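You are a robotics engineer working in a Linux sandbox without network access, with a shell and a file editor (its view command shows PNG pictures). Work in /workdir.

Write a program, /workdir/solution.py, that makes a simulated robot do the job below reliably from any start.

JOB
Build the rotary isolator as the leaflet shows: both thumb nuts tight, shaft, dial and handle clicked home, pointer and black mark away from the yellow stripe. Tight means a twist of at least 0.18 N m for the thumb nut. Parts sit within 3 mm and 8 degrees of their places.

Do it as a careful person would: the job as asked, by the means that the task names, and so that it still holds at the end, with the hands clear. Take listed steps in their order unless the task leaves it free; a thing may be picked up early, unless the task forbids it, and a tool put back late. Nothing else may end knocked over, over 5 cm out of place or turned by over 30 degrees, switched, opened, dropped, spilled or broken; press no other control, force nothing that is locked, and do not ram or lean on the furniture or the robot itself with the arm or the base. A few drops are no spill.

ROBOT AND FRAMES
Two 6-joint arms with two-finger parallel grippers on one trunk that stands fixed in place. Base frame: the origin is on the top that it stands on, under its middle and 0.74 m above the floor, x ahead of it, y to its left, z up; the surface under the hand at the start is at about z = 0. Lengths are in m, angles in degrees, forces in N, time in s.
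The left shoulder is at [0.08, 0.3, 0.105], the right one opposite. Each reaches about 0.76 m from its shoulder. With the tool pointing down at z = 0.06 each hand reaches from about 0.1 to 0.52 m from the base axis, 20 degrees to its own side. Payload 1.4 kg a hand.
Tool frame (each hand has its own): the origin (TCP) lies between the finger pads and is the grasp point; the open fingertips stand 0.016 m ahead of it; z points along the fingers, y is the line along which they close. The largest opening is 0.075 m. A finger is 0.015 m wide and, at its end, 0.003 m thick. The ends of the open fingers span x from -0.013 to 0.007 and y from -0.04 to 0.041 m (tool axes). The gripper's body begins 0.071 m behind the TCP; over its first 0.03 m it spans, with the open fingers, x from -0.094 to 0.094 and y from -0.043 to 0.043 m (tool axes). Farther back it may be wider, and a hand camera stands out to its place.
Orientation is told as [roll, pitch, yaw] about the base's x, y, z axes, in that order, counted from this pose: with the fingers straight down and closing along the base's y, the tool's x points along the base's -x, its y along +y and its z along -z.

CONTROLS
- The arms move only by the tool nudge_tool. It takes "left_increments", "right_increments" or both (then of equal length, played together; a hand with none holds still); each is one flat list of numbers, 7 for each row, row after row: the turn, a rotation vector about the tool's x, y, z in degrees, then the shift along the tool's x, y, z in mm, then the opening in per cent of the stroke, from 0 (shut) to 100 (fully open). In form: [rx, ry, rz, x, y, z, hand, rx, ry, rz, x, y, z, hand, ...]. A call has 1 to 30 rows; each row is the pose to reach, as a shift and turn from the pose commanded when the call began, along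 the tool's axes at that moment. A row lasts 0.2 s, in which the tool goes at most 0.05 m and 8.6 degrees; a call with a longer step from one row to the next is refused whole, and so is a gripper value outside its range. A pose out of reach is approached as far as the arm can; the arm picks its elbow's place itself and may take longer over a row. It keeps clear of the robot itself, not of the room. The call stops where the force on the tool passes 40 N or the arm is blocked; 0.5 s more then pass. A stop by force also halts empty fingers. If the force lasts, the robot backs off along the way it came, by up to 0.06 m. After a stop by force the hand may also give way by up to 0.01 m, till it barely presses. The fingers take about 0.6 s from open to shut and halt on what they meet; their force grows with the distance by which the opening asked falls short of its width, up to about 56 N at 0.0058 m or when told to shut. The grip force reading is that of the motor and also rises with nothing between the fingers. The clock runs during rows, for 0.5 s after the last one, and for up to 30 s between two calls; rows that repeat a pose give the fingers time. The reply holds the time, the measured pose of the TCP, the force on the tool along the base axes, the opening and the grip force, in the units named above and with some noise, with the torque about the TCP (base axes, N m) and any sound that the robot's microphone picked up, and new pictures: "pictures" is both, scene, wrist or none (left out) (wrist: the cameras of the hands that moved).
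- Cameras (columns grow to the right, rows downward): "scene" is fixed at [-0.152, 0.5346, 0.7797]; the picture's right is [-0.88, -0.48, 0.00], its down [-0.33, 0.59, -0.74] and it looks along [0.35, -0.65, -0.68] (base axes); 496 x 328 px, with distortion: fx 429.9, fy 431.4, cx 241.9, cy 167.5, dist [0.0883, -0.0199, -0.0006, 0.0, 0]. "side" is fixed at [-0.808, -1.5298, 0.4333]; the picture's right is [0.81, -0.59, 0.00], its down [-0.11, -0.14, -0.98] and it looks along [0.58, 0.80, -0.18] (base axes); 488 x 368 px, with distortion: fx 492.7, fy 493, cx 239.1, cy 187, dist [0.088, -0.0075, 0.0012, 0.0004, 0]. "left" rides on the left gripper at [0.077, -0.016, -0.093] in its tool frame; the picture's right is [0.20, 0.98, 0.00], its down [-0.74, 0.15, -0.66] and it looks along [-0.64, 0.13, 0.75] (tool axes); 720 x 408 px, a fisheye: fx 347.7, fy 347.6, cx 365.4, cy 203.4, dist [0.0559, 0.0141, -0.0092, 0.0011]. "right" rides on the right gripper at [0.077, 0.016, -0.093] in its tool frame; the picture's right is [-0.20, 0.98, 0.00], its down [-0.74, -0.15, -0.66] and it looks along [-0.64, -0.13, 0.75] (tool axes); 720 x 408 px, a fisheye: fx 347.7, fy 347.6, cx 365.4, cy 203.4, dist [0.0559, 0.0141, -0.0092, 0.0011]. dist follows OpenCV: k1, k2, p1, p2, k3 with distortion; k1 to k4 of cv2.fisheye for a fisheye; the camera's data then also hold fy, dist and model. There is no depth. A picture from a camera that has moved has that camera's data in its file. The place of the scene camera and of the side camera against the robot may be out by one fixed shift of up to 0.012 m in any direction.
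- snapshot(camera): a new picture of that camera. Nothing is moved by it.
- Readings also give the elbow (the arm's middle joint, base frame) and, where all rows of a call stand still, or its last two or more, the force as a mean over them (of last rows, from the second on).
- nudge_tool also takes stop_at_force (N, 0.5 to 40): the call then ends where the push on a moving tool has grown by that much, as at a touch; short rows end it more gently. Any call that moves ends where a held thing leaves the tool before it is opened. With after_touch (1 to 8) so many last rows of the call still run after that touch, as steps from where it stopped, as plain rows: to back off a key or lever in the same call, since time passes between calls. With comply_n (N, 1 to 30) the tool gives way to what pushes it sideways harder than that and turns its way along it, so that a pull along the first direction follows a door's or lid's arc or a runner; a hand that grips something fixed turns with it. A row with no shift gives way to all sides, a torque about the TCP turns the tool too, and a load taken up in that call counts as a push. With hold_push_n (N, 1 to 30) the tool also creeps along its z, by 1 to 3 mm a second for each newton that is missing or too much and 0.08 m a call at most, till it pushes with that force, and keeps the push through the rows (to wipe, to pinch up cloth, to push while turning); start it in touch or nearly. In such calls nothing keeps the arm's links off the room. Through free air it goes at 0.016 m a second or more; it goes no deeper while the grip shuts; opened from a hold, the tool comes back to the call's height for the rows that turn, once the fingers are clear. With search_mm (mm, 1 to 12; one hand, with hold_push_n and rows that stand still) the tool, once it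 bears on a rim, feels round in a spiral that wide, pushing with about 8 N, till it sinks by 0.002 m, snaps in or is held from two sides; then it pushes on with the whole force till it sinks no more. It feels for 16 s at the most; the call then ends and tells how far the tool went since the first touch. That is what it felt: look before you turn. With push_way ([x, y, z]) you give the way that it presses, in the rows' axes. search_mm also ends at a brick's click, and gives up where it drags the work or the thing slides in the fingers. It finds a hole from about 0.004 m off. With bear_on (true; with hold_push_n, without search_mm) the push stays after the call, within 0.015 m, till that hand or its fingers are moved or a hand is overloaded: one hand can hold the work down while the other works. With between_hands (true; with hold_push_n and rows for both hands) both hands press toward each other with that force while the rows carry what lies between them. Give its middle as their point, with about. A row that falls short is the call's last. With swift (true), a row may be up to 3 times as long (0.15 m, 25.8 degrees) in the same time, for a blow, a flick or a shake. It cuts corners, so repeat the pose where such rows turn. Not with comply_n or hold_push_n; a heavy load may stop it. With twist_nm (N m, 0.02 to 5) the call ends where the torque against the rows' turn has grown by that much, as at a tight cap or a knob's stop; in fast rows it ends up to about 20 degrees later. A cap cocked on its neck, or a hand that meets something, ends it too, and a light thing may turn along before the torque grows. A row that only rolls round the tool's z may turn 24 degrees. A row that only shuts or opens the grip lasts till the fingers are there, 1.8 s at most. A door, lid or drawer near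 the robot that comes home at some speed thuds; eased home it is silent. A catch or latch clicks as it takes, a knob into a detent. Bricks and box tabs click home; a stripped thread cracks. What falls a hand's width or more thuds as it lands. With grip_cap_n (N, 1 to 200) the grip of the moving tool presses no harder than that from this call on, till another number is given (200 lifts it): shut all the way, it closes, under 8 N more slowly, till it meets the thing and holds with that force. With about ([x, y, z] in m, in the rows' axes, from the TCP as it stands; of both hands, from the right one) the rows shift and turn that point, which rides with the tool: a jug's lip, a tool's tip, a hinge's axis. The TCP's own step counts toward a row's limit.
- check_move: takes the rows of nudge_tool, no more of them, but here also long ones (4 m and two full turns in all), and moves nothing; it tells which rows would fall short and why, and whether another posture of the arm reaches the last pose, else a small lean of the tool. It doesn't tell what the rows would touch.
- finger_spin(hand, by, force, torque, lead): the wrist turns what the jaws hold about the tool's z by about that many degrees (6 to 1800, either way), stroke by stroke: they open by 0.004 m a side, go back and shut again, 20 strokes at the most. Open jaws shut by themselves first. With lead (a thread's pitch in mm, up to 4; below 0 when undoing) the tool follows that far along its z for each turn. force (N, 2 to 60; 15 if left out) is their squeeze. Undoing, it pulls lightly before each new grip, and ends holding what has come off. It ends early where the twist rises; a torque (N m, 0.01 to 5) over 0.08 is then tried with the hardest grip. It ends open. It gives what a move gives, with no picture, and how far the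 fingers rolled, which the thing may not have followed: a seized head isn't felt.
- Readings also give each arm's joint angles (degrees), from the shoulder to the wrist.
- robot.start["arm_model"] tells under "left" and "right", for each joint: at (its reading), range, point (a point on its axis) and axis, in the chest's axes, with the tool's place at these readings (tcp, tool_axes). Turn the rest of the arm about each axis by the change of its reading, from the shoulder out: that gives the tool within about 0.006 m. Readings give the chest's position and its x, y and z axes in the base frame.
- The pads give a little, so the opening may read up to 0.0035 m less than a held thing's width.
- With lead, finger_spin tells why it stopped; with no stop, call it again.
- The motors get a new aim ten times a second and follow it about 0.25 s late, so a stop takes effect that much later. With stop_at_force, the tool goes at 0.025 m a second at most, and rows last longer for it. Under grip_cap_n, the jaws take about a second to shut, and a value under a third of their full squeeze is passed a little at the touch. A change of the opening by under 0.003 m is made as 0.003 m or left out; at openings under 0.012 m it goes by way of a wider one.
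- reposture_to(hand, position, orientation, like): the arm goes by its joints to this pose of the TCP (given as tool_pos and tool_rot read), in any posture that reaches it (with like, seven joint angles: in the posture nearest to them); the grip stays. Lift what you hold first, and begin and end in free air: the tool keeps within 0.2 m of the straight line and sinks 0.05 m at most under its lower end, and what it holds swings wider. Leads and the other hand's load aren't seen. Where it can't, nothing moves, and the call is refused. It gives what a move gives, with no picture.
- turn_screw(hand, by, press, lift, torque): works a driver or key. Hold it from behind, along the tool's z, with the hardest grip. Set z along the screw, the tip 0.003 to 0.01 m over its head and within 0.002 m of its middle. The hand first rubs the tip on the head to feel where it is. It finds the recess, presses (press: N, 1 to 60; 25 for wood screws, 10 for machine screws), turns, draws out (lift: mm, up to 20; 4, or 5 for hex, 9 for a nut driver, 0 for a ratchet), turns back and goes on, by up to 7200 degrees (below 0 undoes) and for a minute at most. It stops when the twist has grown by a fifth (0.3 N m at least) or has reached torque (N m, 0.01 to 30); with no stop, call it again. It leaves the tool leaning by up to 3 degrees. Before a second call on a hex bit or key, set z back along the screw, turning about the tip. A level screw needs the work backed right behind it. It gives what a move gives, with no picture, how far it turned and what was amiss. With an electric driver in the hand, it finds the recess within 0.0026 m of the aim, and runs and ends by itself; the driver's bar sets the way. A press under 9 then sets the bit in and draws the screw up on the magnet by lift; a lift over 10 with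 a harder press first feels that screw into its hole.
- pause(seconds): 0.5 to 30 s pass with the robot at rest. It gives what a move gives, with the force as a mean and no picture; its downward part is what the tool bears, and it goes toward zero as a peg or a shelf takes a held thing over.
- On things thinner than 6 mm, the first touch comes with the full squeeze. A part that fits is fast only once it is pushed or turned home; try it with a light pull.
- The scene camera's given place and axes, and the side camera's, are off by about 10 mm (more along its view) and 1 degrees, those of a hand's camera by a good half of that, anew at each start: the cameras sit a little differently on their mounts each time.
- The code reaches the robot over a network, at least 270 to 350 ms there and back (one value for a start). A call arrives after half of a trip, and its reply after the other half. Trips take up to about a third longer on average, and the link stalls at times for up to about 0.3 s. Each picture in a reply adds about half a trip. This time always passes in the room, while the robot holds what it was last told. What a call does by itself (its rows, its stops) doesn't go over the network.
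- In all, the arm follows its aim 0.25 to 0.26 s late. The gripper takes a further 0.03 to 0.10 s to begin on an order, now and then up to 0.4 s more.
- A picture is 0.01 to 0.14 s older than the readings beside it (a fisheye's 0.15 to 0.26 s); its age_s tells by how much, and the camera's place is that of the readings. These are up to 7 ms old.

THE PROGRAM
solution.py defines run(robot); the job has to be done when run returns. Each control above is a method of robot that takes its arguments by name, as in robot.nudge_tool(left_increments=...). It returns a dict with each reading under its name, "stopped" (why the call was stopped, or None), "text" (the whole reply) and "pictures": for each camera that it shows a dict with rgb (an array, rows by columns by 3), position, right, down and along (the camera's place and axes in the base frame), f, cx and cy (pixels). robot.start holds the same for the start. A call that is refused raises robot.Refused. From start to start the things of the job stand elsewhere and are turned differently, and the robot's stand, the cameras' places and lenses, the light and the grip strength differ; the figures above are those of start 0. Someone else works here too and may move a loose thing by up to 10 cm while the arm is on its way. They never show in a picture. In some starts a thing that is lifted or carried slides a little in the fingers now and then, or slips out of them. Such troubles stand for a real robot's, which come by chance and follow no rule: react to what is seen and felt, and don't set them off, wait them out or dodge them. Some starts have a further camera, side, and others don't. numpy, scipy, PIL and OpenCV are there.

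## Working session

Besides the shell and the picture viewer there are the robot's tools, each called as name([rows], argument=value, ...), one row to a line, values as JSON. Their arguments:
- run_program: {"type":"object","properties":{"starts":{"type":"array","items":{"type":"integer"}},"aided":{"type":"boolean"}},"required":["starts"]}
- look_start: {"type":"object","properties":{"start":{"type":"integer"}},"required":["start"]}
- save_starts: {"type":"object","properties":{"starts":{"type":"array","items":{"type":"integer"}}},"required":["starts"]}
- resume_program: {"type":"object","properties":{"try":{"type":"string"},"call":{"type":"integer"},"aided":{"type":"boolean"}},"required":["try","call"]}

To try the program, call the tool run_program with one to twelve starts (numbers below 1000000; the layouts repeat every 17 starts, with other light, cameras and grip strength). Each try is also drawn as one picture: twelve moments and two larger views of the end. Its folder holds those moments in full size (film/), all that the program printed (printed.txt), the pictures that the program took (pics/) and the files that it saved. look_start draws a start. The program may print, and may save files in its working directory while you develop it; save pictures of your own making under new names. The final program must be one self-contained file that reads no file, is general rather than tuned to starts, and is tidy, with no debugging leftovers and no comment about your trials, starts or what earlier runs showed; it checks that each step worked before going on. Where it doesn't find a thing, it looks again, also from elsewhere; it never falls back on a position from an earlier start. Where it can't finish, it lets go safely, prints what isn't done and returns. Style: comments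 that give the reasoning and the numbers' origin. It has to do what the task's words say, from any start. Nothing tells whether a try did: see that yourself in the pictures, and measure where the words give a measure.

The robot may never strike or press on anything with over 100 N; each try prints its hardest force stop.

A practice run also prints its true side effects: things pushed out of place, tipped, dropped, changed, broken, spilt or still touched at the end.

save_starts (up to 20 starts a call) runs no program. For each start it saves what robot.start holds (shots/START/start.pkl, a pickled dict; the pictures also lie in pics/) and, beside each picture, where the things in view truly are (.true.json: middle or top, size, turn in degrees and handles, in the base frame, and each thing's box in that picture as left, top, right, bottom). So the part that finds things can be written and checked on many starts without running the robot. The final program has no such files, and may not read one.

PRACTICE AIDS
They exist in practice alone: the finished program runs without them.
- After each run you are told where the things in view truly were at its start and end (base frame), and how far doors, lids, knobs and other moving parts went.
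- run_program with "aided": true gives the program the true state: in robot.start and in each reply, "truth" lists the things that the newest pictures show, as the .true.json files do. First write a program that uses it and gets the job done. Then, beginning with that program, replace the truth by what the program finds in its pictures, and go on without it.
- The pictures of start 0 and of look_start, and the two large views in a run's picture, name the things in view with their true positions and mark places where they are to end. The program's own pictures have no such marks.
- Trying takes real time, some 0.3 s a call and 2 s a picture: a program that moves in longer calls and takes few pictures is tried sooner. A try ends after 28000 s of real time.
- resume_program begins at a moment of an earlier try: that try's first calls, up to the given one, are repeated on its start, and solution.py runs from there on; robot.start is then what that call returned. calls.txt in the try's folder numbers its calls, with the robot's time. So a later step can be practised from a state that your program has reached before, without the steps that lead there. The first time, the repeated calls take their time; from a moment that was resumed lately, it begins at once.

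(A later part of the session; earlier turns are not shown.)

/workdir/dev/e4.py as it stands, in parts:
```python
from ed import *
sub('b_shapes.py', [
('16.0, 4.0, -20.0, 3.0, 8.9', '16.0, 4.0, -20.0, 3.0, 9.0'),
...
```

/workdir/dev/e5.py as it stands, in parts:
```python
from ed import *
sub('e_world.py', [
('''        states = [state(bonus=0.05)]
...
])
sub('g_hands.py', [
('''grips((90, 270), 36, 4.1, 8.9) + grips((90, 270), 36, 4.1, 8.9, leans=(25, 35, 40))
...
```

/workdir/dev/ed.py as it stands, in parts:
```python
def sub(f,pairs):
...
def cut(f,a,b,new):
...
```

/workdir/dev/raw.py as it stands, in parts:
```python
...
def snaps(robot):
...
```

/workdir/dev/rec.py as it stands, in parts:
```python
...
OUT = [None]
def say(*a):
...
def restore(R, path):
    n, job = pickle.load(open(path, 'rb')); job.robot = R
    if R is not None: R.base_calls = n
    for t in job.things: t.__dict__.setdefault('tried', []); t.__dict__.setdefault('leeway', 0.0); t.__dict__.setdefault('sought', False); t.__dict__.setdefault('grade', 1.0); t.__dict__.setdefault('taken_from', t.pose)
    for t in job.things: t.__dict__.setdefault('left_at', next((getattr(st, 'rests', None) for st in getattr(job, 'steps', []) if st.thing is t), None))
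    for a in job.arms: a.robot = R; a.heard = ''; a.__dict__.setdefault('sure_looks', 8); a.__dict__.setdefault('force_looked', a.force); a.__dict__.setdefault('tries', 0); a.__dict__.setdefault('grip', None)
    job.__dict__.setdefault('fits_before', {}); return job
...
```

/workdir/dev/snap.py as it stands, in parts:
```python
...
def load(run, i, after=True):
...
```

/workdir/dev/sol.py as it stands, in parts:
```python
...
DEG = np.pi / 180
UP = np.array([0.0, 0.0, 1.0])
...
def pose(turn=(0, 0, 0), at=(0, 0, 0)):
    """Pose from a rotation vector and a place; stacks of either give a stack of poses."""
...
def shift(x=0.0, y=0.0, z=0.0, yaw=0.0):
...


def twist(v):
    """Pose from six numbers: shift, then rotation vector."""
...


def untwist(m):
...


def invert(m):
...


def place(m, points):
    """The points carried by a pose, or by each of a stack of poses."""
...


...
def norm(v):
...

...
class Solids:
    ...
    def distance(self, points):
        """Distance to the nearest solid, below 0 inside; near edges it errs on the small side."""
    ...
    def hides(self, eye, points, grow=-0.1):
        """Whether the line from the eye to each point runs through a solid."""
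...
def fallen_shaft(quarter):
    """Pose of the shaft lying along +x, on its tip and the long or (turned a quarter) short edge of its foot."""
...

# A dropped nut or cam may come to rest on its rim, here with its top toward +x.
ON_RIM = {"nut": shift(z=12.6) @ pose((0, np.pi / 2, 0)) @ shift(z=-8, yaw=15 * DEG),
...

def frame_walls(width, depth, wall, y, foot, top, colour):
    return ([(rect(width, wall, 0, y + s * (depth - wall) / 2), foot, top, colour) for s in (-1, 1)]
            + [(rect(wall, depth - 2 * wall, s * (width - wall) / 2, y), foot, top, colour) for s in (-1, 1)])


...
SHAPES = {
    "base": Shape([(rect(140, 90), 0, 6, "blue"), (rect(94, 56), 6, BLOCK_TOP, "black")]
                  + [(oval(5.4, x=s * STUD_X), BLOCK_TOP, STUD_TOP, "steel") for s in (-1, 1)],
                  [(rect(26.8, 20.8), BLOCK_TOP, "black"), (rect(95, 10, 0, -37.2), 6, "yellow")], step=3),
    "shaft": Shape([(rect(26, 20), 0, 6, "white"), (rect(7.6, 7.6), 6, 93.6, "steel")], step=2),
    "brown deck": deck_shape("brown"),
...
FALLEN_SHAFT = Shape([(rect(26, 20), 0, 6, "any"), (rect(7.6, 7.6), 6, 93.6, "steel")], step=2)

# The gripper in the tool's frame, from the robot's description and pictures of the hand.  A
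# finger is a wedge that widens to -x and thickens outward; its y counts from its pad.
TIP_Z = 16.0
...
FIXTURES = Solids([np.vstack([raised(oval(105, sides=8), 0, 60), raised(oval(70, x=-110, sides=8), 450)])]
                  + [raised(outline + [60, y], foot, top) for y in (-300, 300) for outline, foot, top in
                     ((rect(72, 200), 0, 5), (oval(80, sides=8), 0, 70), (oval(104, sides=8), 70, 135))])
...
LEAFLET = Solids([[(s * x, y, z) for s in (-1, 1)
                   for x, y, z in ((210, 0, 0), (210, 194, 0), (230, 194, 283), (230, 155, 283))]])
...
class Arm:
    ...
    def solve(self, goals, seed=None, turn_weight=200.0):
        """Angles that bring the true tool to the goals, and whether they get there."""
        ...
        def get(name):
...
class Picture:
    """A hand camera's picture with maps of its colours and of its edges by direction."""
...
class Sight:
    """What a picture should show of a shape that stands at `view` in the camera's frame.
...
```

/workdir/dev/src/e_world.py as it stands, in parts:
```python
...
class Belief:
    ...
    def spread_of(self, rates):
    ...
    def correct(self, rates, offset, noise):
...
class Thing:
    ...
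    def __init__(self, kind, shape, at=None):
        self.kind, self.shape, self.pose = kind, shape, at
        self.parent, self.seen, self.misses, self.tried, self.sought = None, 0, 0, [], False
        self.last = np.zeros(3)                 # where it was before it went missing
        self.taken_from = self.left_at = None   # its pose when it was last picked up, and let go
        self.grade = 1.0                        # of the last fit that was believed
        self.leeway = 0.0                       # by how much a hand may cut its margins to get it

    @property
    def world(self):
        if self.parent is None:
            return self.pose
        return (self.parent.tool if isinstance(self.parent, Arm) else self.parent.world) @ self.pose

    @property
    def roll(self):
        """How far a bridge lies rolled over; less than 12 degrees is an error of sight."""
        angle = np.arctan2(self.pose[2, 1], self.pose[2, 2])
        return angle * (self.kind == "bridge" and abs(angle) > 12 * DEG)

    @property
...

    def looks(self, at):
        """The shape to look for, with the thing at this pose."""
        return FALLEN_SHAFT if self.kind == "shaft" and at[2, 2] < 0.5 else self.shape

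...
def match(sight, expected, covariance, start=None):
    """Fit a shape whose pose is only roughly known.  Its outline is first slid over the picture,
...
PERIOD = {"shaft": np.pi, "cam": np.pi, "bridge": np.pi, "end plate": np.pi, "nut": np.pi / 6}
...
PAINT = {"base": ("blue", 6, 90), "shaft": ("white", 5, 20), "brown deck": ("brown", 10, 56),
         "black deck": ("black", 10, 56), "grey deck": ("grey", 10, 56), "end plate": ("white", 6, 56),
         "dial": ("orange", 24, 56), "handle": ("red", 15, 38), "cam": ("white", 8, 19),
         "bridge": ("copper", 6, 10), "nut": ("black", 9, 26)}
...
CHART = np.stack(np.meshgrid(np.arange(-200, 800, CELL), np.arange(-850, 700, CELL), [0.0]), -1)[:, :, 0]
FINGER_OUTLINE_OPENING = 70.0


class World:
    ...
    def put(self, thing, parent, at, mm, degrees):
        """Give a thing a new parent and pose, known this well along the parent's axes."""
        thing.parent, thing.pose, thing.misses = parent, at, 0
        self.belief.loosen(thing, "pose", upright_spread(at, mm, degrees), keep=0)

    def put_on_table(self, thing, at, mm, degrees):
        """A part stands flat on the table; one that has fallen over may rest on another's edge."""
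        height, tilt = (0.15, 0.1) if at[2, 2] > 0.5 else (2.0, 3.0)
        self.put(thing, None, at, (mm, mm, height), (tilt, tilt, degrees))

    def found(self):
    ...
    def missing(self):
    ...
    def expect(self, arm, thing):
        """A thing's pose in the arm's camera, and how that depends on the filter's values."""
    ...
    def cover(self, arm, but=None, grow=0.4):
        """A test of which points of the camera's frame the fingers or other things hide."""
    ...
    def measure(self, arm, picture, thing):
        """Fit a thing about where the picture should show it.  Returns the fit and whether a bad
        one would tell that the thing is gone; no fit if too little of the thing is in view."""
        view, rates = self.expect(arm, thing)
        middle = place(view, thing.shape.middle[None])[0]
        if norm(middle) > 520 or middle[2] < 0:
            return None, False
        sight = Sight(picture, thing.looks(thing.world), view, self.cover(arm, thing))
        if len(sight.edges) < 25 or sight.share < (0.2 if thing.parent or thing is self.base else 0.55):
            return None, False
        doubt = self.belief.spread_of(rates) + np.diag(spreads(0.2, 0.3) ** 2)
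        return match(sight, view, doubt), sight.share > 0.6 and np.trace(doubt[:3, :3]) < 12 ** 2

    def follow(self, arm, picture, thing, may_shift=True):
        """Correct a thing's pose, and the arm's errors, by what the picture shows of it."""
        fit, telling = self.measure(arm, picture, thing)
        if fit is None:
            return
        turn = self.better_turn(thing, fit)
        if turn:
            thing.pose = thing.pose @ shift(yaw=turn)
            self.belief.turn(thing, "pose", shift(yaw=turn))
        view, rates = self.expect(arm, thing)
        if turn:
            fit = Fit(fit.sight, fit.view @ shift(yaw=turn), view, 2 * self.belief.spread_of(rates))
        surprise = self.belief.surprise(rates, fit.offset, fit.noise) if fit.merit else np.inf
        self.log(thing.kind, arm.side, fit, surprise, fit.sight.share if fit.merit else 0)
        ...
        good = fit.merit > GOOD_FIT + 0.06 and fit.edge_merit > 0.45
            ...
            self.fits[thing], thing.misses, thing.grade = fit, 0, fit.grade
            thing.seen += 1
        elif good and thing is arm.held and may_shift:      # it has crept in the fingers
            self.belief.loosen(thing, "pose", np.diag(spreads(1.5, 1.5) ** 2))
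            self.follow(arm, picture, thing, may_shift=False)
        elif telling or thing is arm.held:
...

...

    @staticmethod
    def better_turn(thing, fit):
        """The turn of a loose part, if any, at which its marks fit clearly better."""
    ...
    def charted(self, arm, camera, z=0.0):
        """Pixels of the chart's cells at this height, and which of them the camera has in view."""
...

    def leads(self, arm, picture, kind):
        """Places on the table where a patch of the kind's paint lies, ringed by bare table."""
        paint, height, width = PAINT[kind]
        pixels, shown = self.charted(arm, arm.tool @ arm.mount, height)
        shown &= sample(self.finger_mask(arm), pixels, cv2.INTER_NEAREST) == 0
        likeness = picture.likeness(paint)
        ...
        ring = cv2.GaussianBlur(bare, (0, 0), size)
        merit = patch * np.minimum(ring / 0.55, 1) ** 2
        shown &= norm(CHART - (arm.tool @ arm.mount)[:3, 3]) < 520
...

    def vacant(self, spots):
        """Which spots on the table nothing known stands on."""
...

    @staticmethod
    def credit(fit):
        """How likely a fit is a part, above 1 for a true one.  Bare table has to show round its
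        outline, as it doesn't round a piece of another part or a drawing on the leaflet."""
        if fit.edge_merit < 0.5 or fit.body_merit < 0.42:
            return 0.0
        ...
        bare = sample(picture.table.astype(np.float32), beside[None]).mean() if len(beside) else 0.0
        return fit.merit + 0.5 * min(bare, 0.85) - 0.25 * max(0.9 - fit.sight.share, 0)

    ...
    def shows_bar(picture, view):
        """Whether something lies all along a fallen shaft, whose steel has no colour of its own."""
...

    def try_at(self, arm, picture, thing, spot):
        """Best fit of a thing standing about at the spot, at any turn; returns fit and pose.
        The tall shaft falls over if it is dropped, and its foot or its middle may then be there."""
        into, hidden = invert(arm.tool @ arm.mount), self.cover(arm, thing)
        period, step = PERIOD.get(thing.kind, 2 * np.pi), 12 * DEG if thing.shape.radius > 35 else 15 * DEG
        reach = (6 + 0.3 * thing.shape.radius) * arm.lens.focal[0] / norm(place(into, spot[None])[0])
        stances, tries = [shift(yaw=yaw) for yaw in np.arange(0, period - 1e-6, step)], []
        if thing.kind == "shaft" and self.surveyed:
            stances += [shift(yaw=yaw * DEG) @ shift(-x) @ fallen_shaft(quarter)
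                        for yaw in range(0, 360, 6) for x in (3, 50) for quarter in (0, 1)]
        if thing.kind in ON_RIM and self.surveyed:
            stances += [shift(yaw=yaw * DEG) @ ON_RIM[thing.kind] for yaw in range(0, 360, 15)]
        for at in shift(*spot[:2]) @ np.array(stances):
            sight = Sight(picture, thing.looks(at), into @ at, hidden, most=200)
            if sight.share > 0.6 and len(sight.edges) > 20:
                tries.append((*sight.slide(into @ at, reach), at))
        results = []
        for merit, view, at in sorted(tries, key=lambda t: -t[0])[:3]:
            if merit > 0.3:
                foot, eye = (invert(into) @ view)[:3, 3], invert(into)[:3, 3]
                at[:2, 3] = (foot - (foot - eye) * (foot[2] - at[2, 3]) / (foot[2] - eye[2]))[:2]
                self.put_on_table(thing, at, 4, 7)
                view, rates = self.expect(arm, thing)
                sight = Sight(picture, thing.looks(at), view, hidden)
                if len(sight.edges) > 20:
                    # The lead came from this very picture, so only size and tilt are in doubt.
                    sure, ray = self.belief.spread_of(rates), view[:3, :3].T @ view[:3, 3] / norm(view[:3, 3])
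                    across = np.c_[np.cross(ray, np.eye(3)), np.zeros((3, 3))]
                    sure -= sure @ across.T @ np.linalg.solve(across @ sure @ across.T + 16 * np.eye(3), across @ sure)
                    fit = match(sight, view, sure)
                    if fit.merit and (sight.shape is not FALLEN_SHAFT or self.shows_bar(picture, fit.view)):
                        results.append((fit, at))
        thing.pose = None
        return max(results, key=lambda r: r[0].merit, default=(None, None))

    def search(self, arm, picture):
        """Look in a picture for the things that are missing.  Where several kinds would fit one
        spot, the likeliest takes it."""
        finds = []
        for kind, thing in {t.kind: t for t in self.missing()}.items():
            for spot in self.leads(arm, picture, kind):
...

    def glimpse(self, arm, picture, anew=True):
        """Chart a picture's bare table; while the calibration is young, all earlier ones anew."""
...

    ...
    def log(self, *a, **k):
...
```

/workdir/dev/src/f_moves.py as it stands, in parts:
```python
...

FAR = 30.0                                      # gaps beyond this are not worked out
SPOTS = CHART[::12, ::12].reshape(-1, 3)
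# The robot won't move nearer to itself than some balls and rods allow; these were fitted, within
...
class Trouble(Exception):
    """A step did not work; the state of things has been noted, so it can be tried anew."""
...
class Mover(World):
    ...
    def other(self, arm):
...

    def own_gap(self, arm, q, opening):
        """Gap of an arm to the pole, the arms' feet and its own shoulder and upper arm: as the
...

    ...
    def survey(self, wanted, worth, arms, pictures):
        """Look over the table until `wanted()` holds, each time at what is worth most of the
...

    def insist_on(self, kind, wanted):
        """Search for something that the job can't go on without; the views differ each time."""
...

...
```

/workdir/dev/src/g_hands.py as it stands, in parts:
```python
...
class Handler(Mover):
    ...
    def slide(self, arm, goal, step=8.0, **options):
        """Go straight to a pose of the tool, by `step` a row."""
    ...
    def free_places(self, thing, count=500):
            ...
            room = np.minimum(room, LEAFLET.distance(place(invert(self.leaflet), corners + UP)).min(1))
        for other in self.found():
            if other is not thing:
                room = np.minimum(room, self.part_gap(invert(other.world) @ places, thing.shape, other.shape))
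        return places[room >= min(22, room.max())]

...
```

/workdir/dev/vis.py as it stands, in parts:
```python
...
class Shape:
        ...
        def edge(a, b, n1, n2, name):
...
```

```bash
cd /workdir/dev; export OMP_NUM_THREADS=1 OPENBLAS_NUM_THREADS=1; cp -r src src_052; sed -n 146,156p src/b_shapes.py; cat > /tmp/e.py <<'E'
from ed import *
cut('b_shapes.py', "# A dropped nut or cam may come to rest on its rim", "def frame_walls", "")
sub('b_shapes.py', [("""
# The gripper in the tool's frame, from""", """

def grounded(shape, at):
    \"\"\"This pose, raised or lowered till the shape touches the table.\"\"\"
    return shift(z=-place(at, shape.corners)[:, 2].min()) @ at


def tipped(kind, angle, turn=0):
    \"\"\"Pose of a part that is turned about its axis and then tipped toward +x, in degrees.\"\"\"
    shape = SHAPES[kind]
    return grounded(shape, pose((0, angle * DEG, 0)) @ shift(yaw=turn * DEG) @ pose(at=-shape.middle))


# How else a dropped part can rest: on its rim, upside down, or on two edges, whose places give the angle.
STANCES = {"nut": [tipped("nut", 90, 15), tipped("nut", 180)], "cam": [tipped("cam", 90), tipped("cam", 180)],
           "dial": [tipped("dial", 44)],
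           "handle": [tipped("handle", 127.4)] + [tipped("handle", 90, turn) for turn in range(0, 180, 45)],
           # A search may have been led to the shaft's foot or to its middle.
           "shaft": [shift(-x) @ fallen_shaft(quarter) for x in (3, 50) for quarter in (0, 1)]}

# The gripper in the tool's frame, from""")])
cut('f_moves.py', "    @staticmethod\n    def part_gap", "    def own_gap", "")
sub('f_moves.py', [("FAR = 30.0                                      # gaps beyond this are not worked out\n", ""),
("""    def insist_on(self""", """    def examine(self, thing):
        \"\"\"A dropped part may lie anyhow, which takes pictures from several sides to tell.\"\"\"
        near = np.exp(-0.5 * (norm(SPOTS - thing.middle * [1, 1, 0]) / 25) ** 2)
        self.survey(lambda: thing.pose is None or thing.seen > 2, near, self.arms, 5)
        if thing.pose is None:
            raise Trouble(f"the {thing.kind} is not where it seemed to be")

    def insist_on(self""")])
sub('e_world.py', [
("""FINGER_OUTLINE_OPENING = 70.0
""", """FINGER_OUTLINE_OPENING = 70.0
FAR = 30.0                                      # gaps beyond this are not worked out
"""),
("""        self.leeway = 0.0                       # by how much a hand may cut its margins to get it
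""", """        self.leeway = 0.0                       # by how much a hand may cut its margins to get it
        self.leans = False                      # whether it may rest on another thing
"""),
("""    def looks(self, at):""", """    @property
    def handled(self):
        return self.taken_from is not None

    def looks(self, at):"""),
("""        thing.parent, thing.pose, thing.misses = parent, at, 0
""", """        thing.parent, thing.pose, thing.misses, thing.leans = parent, at, 0, False
"""),
("""        \"\"\"A part stands flat on the table; one that has fallen over may rest on another's edge.\"\"\"
        height, tilt = (0.15, 0.1) if at[2, 2] > 0.5 else (2.0, 3.0)
        self.put(thing, None, at, (mm, mm, height), (tilt, tilt, degrees))
""", """        \"\"\"A part stands flat on the table, and one that has fallen over lies less exactly.  One
        that was dropped among others may lean on them, or lie on top.\"\"\"
        perched = place(at, thing.shape.corners)[:, 2].min() > 1
        leans = thing.handled and (perched or self.clearance(thing, at[None])[0] < 3)
        height, tilt = (4 + 8 * perched, 11) if leans else (0.15, 0.1) if at[2, 2] > 0.99 else (1.0, 3.0)
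        self.put(thing, None, at, (mm, mm, height), (tilt, tilt, degrees))
        thing.leans = leans

    def keep_above_table(self, thing):
        \"\"\"A corner that seems to be under the table is taken as a measurement that it is on it.\"\"\"
        for _ in range(3):
            heights, up = place(thing.pose, thing.shape.corners)[:, 2], thing.pose[2, :3]
            if heights.min() < -0.7:
                rise = np.outer(np.eye(6)[0], np.r_[up, np.cross(thing.shape.corners[heights.argmin()], up)])
                self.belief.correct(self.belief.rates({(thing, "pose"): rise}), -heights.min() * np.eye(6)[0],
                                    0.7 ** 2 * np.eye(6))

    @staticmethod
    def part_gap(poses, shape, other):
        \"\"\"Gap between a shape at each of these poses in another's frame, and that other.\"\"\"
        gap = np.full(len(poses), FAR)
        near = other.distance(place(poses, shape.middle[None])[:, 0]) < shape.radius + FAR
        if near.any():
            gap[near] = np.minimum(other.distance(place(poses[near], shape.hull_points)).min(1),
                                   shape.distance(place(invert(poses[near]), other.hull_points)).min(1))
        return np.minimum(gap, FAR)

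    def clearance(self, thing, poses):
        \"\"\"Gap between a thing at each of these poses and all the others.\"\"\"
        gaps = [self.part_gap(invert(t.world) @ poses, thing.shape, t.shape) for t in self.found() if t is not thing]
        return np.min(gaps + [np.full(len(poses), FAR)], axis=0)
"""),
("""            thing.seen += 1
        elif good""", """            thing.seen += 1
            if thing.leans:
                self.keep_above_table(thing)
        elif good"""),
("""sight.share < (0.2 if thing.parent or thing is self.base else 0.55)""", """sight.share < (0.2 if thing.parent or thing is self.base else 0.55 - 0.15 * thing.leans)"""),
("""    def leads(self, arm, picture, kind):
        \"\"\"Places on the table where a patch of the kind's paint lies, ringed by bare table.\"\"\"
        paint, height, width = PAINT[kind]
        pixels, shown = self.charted(arm, arm.tool @ arm.mount, height)
""", """    def leads(self, arm, picture, thing):
        \"\"\"Places on the table where a patch of a thing's paint lies, ringed by bare table.  Near
        where the thing was dropped any patch will do, and it may lie on whatever is in line with it.\"\"\"
        kind, eye = thing.kind, (arm.tool @ arm.mount)[:3, 3]
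        paint, height, width = PAINT[kind]
        pixels, shown = self.charted(arm, arm.tool @ arm.mount, height)
""")])
cut('e_world.py', "        merit = patch * np.minimum(ring", "    def vacant(self", """        shown &= norm(CHART - eye) < 520

        def peaks(merit):
            rows, columns = np.nonzero((merit == cv2.dilate(merit, np.ones((int(size),) * 2))) & (merit > 0.2) & shown)
            return CHART[rows, columns][np.argsort(-merit[rows, columns])]

        spots = peaks(patch * np.minimum(ring / 0.55, 1) ** 2)
        spots = list(spots[self.vacant(spots)][:6])
        more = peaks(patch) if thing.handled else np.zeros((0, 3))
        more = more[(norm((more - thing.last)[:, :2]) < 200) & self.unclaimed(eye, more + height * UP, kind)]
        for spot, z in itertools.product(more[:5], (0, 16, 34, 52, 70)):
            spot = spot + (eye - height * UP - spot) * z / (eye[2] - height)
            below = min((t.shape.distance(place(invert(t.world), spot[None]))[0] for t in self.found()), default=FAR)
            if -12 < below < 10 if z else all(norm(spot - other) > 7 for other in spots):
                spots.append(spot)
        return spots

    def unclaimed(self, eye, points, kind, also=()):
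        \"\"\"Which points are not in line with something known that has this kind's paint.\"\"\"
        known = [(t.shape, t.world) for t in self.found() if PAINT[t.kind][0] == PAINT[kind][0] or t in also]
        known += [(FIXTURES, pose())] + [(LEAFLET, self.leaflet)] * (self.leaflet is not None)
        ends = eye + (points - eye) * eye[2] / (eye[2] - points[:, 2:])
        return ~np.any([shape.hides(place(invert(at), eye[None])[0], place(invert(at), ends), 1.0)
                        for shape, at in known], axis=0)

""")
sub('e_world.py', [
("""    def credit(fit):
        \"\"\"How likely a fit is a part, above 1 for a true one.  Bare table has to show round its
        outline, as it doesn't round a piece of another part or a drawing on the leaflet.\"\"\"
""", """    def credit(fit, leans):
        \"\"\"How likely a fit is a part, above 1 for a true one.  Bare table has to show round its
        outline, as it doesn't round a piece of another part or a drawing on the leaflet; a part
        that leans on others has to fit the better.\"\"\"
"""),
("0.5 * min(bare, 0.85)", "0.5 * np.clip(bare, 0.72 * leans, 0.85)")])
cut('e_world.py', "    def try_at(self", "    def glimpse(self", """    def try_at(self, arm, picture, thing, spot):
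        \"\"\"Fits of a thing that is about at the spot, at any turn, and once things have been
        handled in any stance.  Yields each fit with its pose, and whether that leans on something.\"\"\"
        into, hidden = invert(arm.tool @ arm.mount), self.cover(arm, thing)
        step = 12 if thing.shape.radius > 35 else 15
        reach = (6 + 0.3 * thing.shape.radius) * arm.lens.focal[0] / norm(place(into, spot[None])[0])
        stances = [(pose(), np.arange(0, PERIOD.get(thing.kind, 2 * np.pi) / DEG - 1, step))]
        if self.surveyed and not spot[2]:
            stances += [(at, range(0, 360, 6 if thing.kind == "shaft" else 15)) for at in STANCES.get(thing.kind, ())]
        tries = []
        for stance, yaws in stances:
            slid = []
            for at in (shift(*spot, yaw * DEG) @ stance for yaw in yaws):
                sight = Sight(picture, thing.looks(at), into @ at, hidden, most=200)
                if sight.share > 0.6 and len(sight.edges) > 20:
                    slid.append((*sight.slide(into @ at, reach), at))
            tries += sorted(slid, key=lambda t: -t[0])[:2 if tries else 3]
        tries.sort(key=lambda t: -t[0])
        for merit, view, at in tries[:5]:
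            if merit > max(0.3, tries[0][0] - 0.12):
                foot, eye = (invert(into) @ view)[:3, 3], invert(into)[:3, 3]
                at[:2, 3] = (foot - (foot - eye) * (foot[2] - at[2, 3]) / (foot[2] - eye[2]))[:2]
                self.put_on_table(thing, at, 4 + 8 * bool(spot[2]), 7)
                view, rates = self.expect(arm, thing)
                thing.pose, sight = None, Sight(picture, thing.looks(at), view, hidden)
                if len(sight.edges) > 20:
                    # The lead came from this very picture, so only size and tilt are in doubt.
                    sure, ray = self.belief.spread_of(rates), view[:3, :3].T @ view[:3, 3] / norm(view[:3, 3])
                    across = np.c_[np.cross(ray, np.eye(3)), np.zeros((3, 3))]
                    sure -= sure @ across.T @ np.linalg.solve(across @ sure @ across.T + 16 * np.eye(3), across @ sure)
                    fit = match(sight, view, sure)
                    if fit.merit and (sight.shape is not FALLEN_SHAFT or self.shows_bar(picture, fit.view)):
                        yield fit, at, thing.leans

    def search(self, arm, picture):
        \"\"\"Look in a picture for the things that are missing.  Where several kinds or stances would
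        fit one spot, the likeliest takes it.\"\"\"
        finds, taken, eye = [], [], (arm.tool @ arm.mount)[:3, 3]
        for kind, thing in {t.kind: t for t in self.missing()}.items():
            for spot in self.leads(arm, picture, thing):
                for fit, at, leans in self.try_at(arm, picture, thing, spot):
                    # What is built onto the base hides some of it.  Any dark patch looks much like
                    # a nut on its rim, so odd stances are doubted far from where a part went missing.
                    allowance = 0.15 * any(t.parent is thing for t in self.things)
                    allowance -= 0.1 * (kind != "shaft" and at[2, 2] < 0.5 and norm((at[:3, 3] - thing.last)[:2]) > 150)
                    finds.append((self.credit(fit, leans) + allowance, thing, fit, at, leans))
                    self.log("new " + kind, arm.side, fit, finds[-1][0], at[2, 2], leans, spot=spot)
        for credit, sought, fit, at, leans in sorted(finds, key=lambda find: -find[0]):
            thing = next((t for t in [sought] + self.missing() if t.kind == sought.kind and t.pose is None), None)
            middle = place(at, sought.shape.middle[None])
            free = self.unclaimed(eye, middle, sought.kind, taken) if leans else self.vacant(at[None, :3, 3] * [1, 1, 0])
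            if credit > 1 and thing is not None and free[0]:
                self.put_on_table(thing, at, 60, 30)
                view, rates = self.expect(arm, thing)
                self.belief.correct(rates, untwist(invert(view) @ fit.expected @ twist(fit.offset)), fit.noise)
                self.fits[thing], thing.seen, thing.sought = fit, 1, False
                taken.append(thing)
                if norm(thing.pose[:3, 3] - thing.last) > 15:
                    thing.tried = []

""")
sub('g_hands.py', [("""        for other in self.found():
            if other is not thing:
                room = np.minimum(room, self.part_gap(invert(other.world) @ places, thing.shape, other.shape))
""", """        room = np.minimum(room, self.clearance(thing, places))
""")])
E
PYTHONPATH=. python /tmp/e.py; sed -i "s/t.__dict__.setdefault('leeway', 0.0);/t.__dict__.setdefault('leeway', 0.0); t.__dict__.setdefault('leans', False);/" rec.py; bash build.sh; cat > t86.py <<'E'
"""search for dropped parts in the recorded pictures"""
import pickle, sys, time, snap, rec
from sol import *
cases = pickle.load(open('/tmp/cases.pkl', 'rb'))
ks = [int(k) for k in sys.argv[1].split(',')] if ',' in sys.argv[1] else list(range(len(cases)))[int(sys.argv[1])::2]
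rec.OUT[0] = open(f'/tmp/s{ks[0]}.txt', 'w')
for k in ks:
    c = cases[k]; out = []; t0 = time.time()
    for i in c['pics'][:int(sys.argv[2])]:
        job, arm, data = snap.load(c['run'], i); job.surveyed = True; job.fits = {}
        prev = snap.snaps(c['run'])[c['pics'][0] - 1][3]['things']
        n = next(j for j, t in enumerate(prev) if t[1] and t[1][0] == 'arm') if any(t[1] and t[1][0] == 'arm' for t in prev) else None
        if n is None:
            n = next((j for j, t in enumerate(snap.snaps(c['run'])[c['pics'][0]][2]['things']) if t[0] is None and job.things[j].kind == c['kind']), None)
        if n is None: continue
        thing = job.things[n]
        for t in job.things: t.taken_from = None; t.leans = False
        thing.pose, thing.parent, thing.taken_from, thing.last = None, None, pose(), c['at']
        job.missing = lambda: [thing] * (thing.pose is None)
        rec.say('CASE', k, i); job.search(arm, Picture(data))
        if thing.pose is None: out.append('-')
        else:
            d = thing.middle - c['true']; out.append(f"[{norm(d[:2]):.0f} z{d[2]:+.0f} t{np.arccos(thing.pose[2,2].clip(-1,1))/DEG:.0f}{'L' * int(thing.leans)} m{job.fits[thing].merit:.2f}]")
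    print(k, c['kind'], c['state'], c['true'][2], ' '.join(out), f'{time.time() - t0:.0f}s', flush=True)
E
(python t86.py 5,7,16,21,28,35,54,58,64,77,78,83,39,55 8 > /tmp/a0.txt 2>&1 &  python t86.py 84,93,102,122,124,125,132,136,148,111,69,47 8 > /tmp/a1.txt 2>&1; wait); cat /tmp/a0.txt /tmp/a1.txt
```

```text
def fallen_shaft(quarter):
    """Pose of the shaft lying along +x, on its tip and the long or (turned a quarter) short edge of its foot."""
    half = 13 if quarter else 10
    return shift(z=half) @ pose((0, np.pi / 2 + (half - 3.8) / 87.6, 0)) @ shift(yaw=(1 - quarter) * np.pi / 2)


# A dropped nut or cam may come to rest on its rim, here with its top toward +x.
ON_RIM = {"nut": shift(z=12.6) @ pose((0, np.pi / 2, 0)) @ shift(z=-8, yaw=15 * DEG),
          "cam": shift(z=9.5) @ pose((0, np.pi / 2, 0)) @ shift(z=-5.5)}

Traceback (most recent call last):
numpy._core._exceptions._UFuncOutputCastingError: Cannot cast ufunc 'multiply' output from dtype('float64') to dtype('bool') with casting rule 'same_kind'

During handling of the above exception, another exception occurred:

Traceback (most recent call last):
  File "/workdir/dev/t86.py", line 20, in <module>
    rec.say('CASE', k, i); job.search(arm, Picture(data))
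                           ~~~~~~~~~~^^^^^^^^^^^^^^^^^^^^
  File "/workdir/dev/sol.py", line 1338, in search
    self.log("new " + kind, arm.side, fit, finds[-1][0], at[2, 2], leans, spot=spot)
    ~~~~~~~~^^^^^^^^^^^^^^^^^^^^^^^^^^^^^^^^^^^^^^^^^^^^^^^^^^^^^^^^^^^^^^^^^^^^^^^^
  File "/workdir/dev/rec.py", line 22, in log
    (f'n={len(fit.sight.edges)} r={np.linalg.norm(fit.view[:3,3]):.0f}' if fit.merit else ''), *[f(v) for v in a], *[f(v) for v in k.values()])
                                                                                                 ~^^^
  File "/workdir/dev/rec.py", line 19, in <lambda>
    f = lambda v: brief(v) if isinstance(v, str) else np.round(v, 2) if not isinstance(v, (bool, tuple, type(None))) else v
                                                      ~~~~~~~~^^^^^^
numpy._core._exceptions._UFuncOutputCastingError: Cannot cast ufunc 'multiply' output from dtype('float64') to dtype('bool') with casting rule 'same_kind'
Traceback (most recent call last):
numpy._core._exceptions._UFuncOutputCastingError: Cannot cast ufunc 'multiply' output from dtype('float64') to dtype('bool') with casting rule 'same_kind'

During handling of the above exception, another exception occurred:

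Traceback (most recent call last):
  File "/workdir/dev/t86.py", line 20, in <module>
    rec.say('CASE', k, i); job.search(arm, Picture(data))
                           ~~~~~~~~~~^^^^^^^^^^^^^^^^^^^^
  File "/workdir/dev/sol.py", line 1338, in search
    self.log("new " + kind, arm.side, fit, finds[-1][0], at[2, 2], leans, spot=spot)
    ~~~~~~~~^^^^^^^^^^^^^^^^^^^^^^^^^^^^^^^^^^^^^^^^^^^^^^^^^^^^^^^^^^^^^^^^^^^^^^^^
  File "/workdir/dev/rec.py", line 22, in log
    (f'n={len(fit.sight.edges)} r={np.linalg.norm(fit.view[:3,3]):.0f}' if fit.merit else ''), *[f(v) for v in a], *[f(v) for v in k.values()])
                                                                                                 ~^^^
  File "/workdir/dev/rec.py", line 19, in <lambda>
    f = lambda v: brief(v) if isinstance(v, str) else np.round(v, 2) if not isinstance(v, (bool, tuple, type(None))) else v
                                                      ~~~~~~~~^^^^^^
numpy._core._exceptions._UFuncOutputCastingError: Cannot cast ufunc 'multiply' output from dtype('float64') to dtype('bool') with casting rule 'same_kind'
```

```bash
cd /workdir; cmp solution.py dev/final_051.py && echo same; wc -l dev/src/*.py solution.py; cat dev/cfg.json; ls dev | head -150 | tr '\n' ' '
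```

```text
same
   110 dev/src/a_maths.py
   269 dev/src/b_shapes.py
   206 dev/src/c_arm.py
   236 dev/src/d_picture.py
   570 dev/src/e_world.py
   369 dev/src/f_moves.py
   410 dev/src/g_hands.py
   276 dev/src/h_job.py
   116 dev/src/i_nuts.py
    76 dev/src/j_run.py
  2537 solution.py
  5175 total
{"exp":"drops"}
__pycache__ baseM.pkl build.sh cal.pkl calfit.py calmodel.py cfg.json deckV.pkl dimfit.py drive.py ds.py ds2.py ds3.py ds4.py e1.py e2.py e3.py e4.py e5.py ed.py ex.py exps.py fake.py final_051.py fingfit.py fingfit2.py fitparts.py fk.sh fr.py fr2.py kin.py lg.sh lg2.sh lim.py lim10.py lim11.py lim12.py lim2.py lim3.py lim4.py lim5.py lim6.py lim7.py lim8.py lim9.py m0.py mkfinal.py mont.py parts.py raw.py rec.py replay.py rp.sh show.py snap.py sol.py src src_028 src_036 src_037 src_039 src_043 src_048 src_051 src_052 stub.py t1.py t10.py t11.py t12.py t13.py t14.py t15.py t16.py t17.py t18.py t19.py t2.py t20.py t21.py t22.py t23.py t24.py t25.py t26.py t27.py t28.py t29.py t3.py t30.py t31.py t32.py t33.py t34.py t35.py t36.py t37.py t38.py t39.py t4.py t40.py t41.py t42.py t43.py t44.py t45.py t46.py t47.py t48.py t49.py t5.py t50.py t51.py t52.py t53.py t54.py t55.py t6.py t60.py t61.py t62.py t63.py t64.py t65.py t66.py t67.py t68.py t69.py t7.py t70.py t71.py t72.py t73.py t74.py t75.py t76.py t77.py t78.py t79.py t8.py t80.py t81.py t82.py t83.py t84.py t85.py t86.py t9.py truth.py vis.py 
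```

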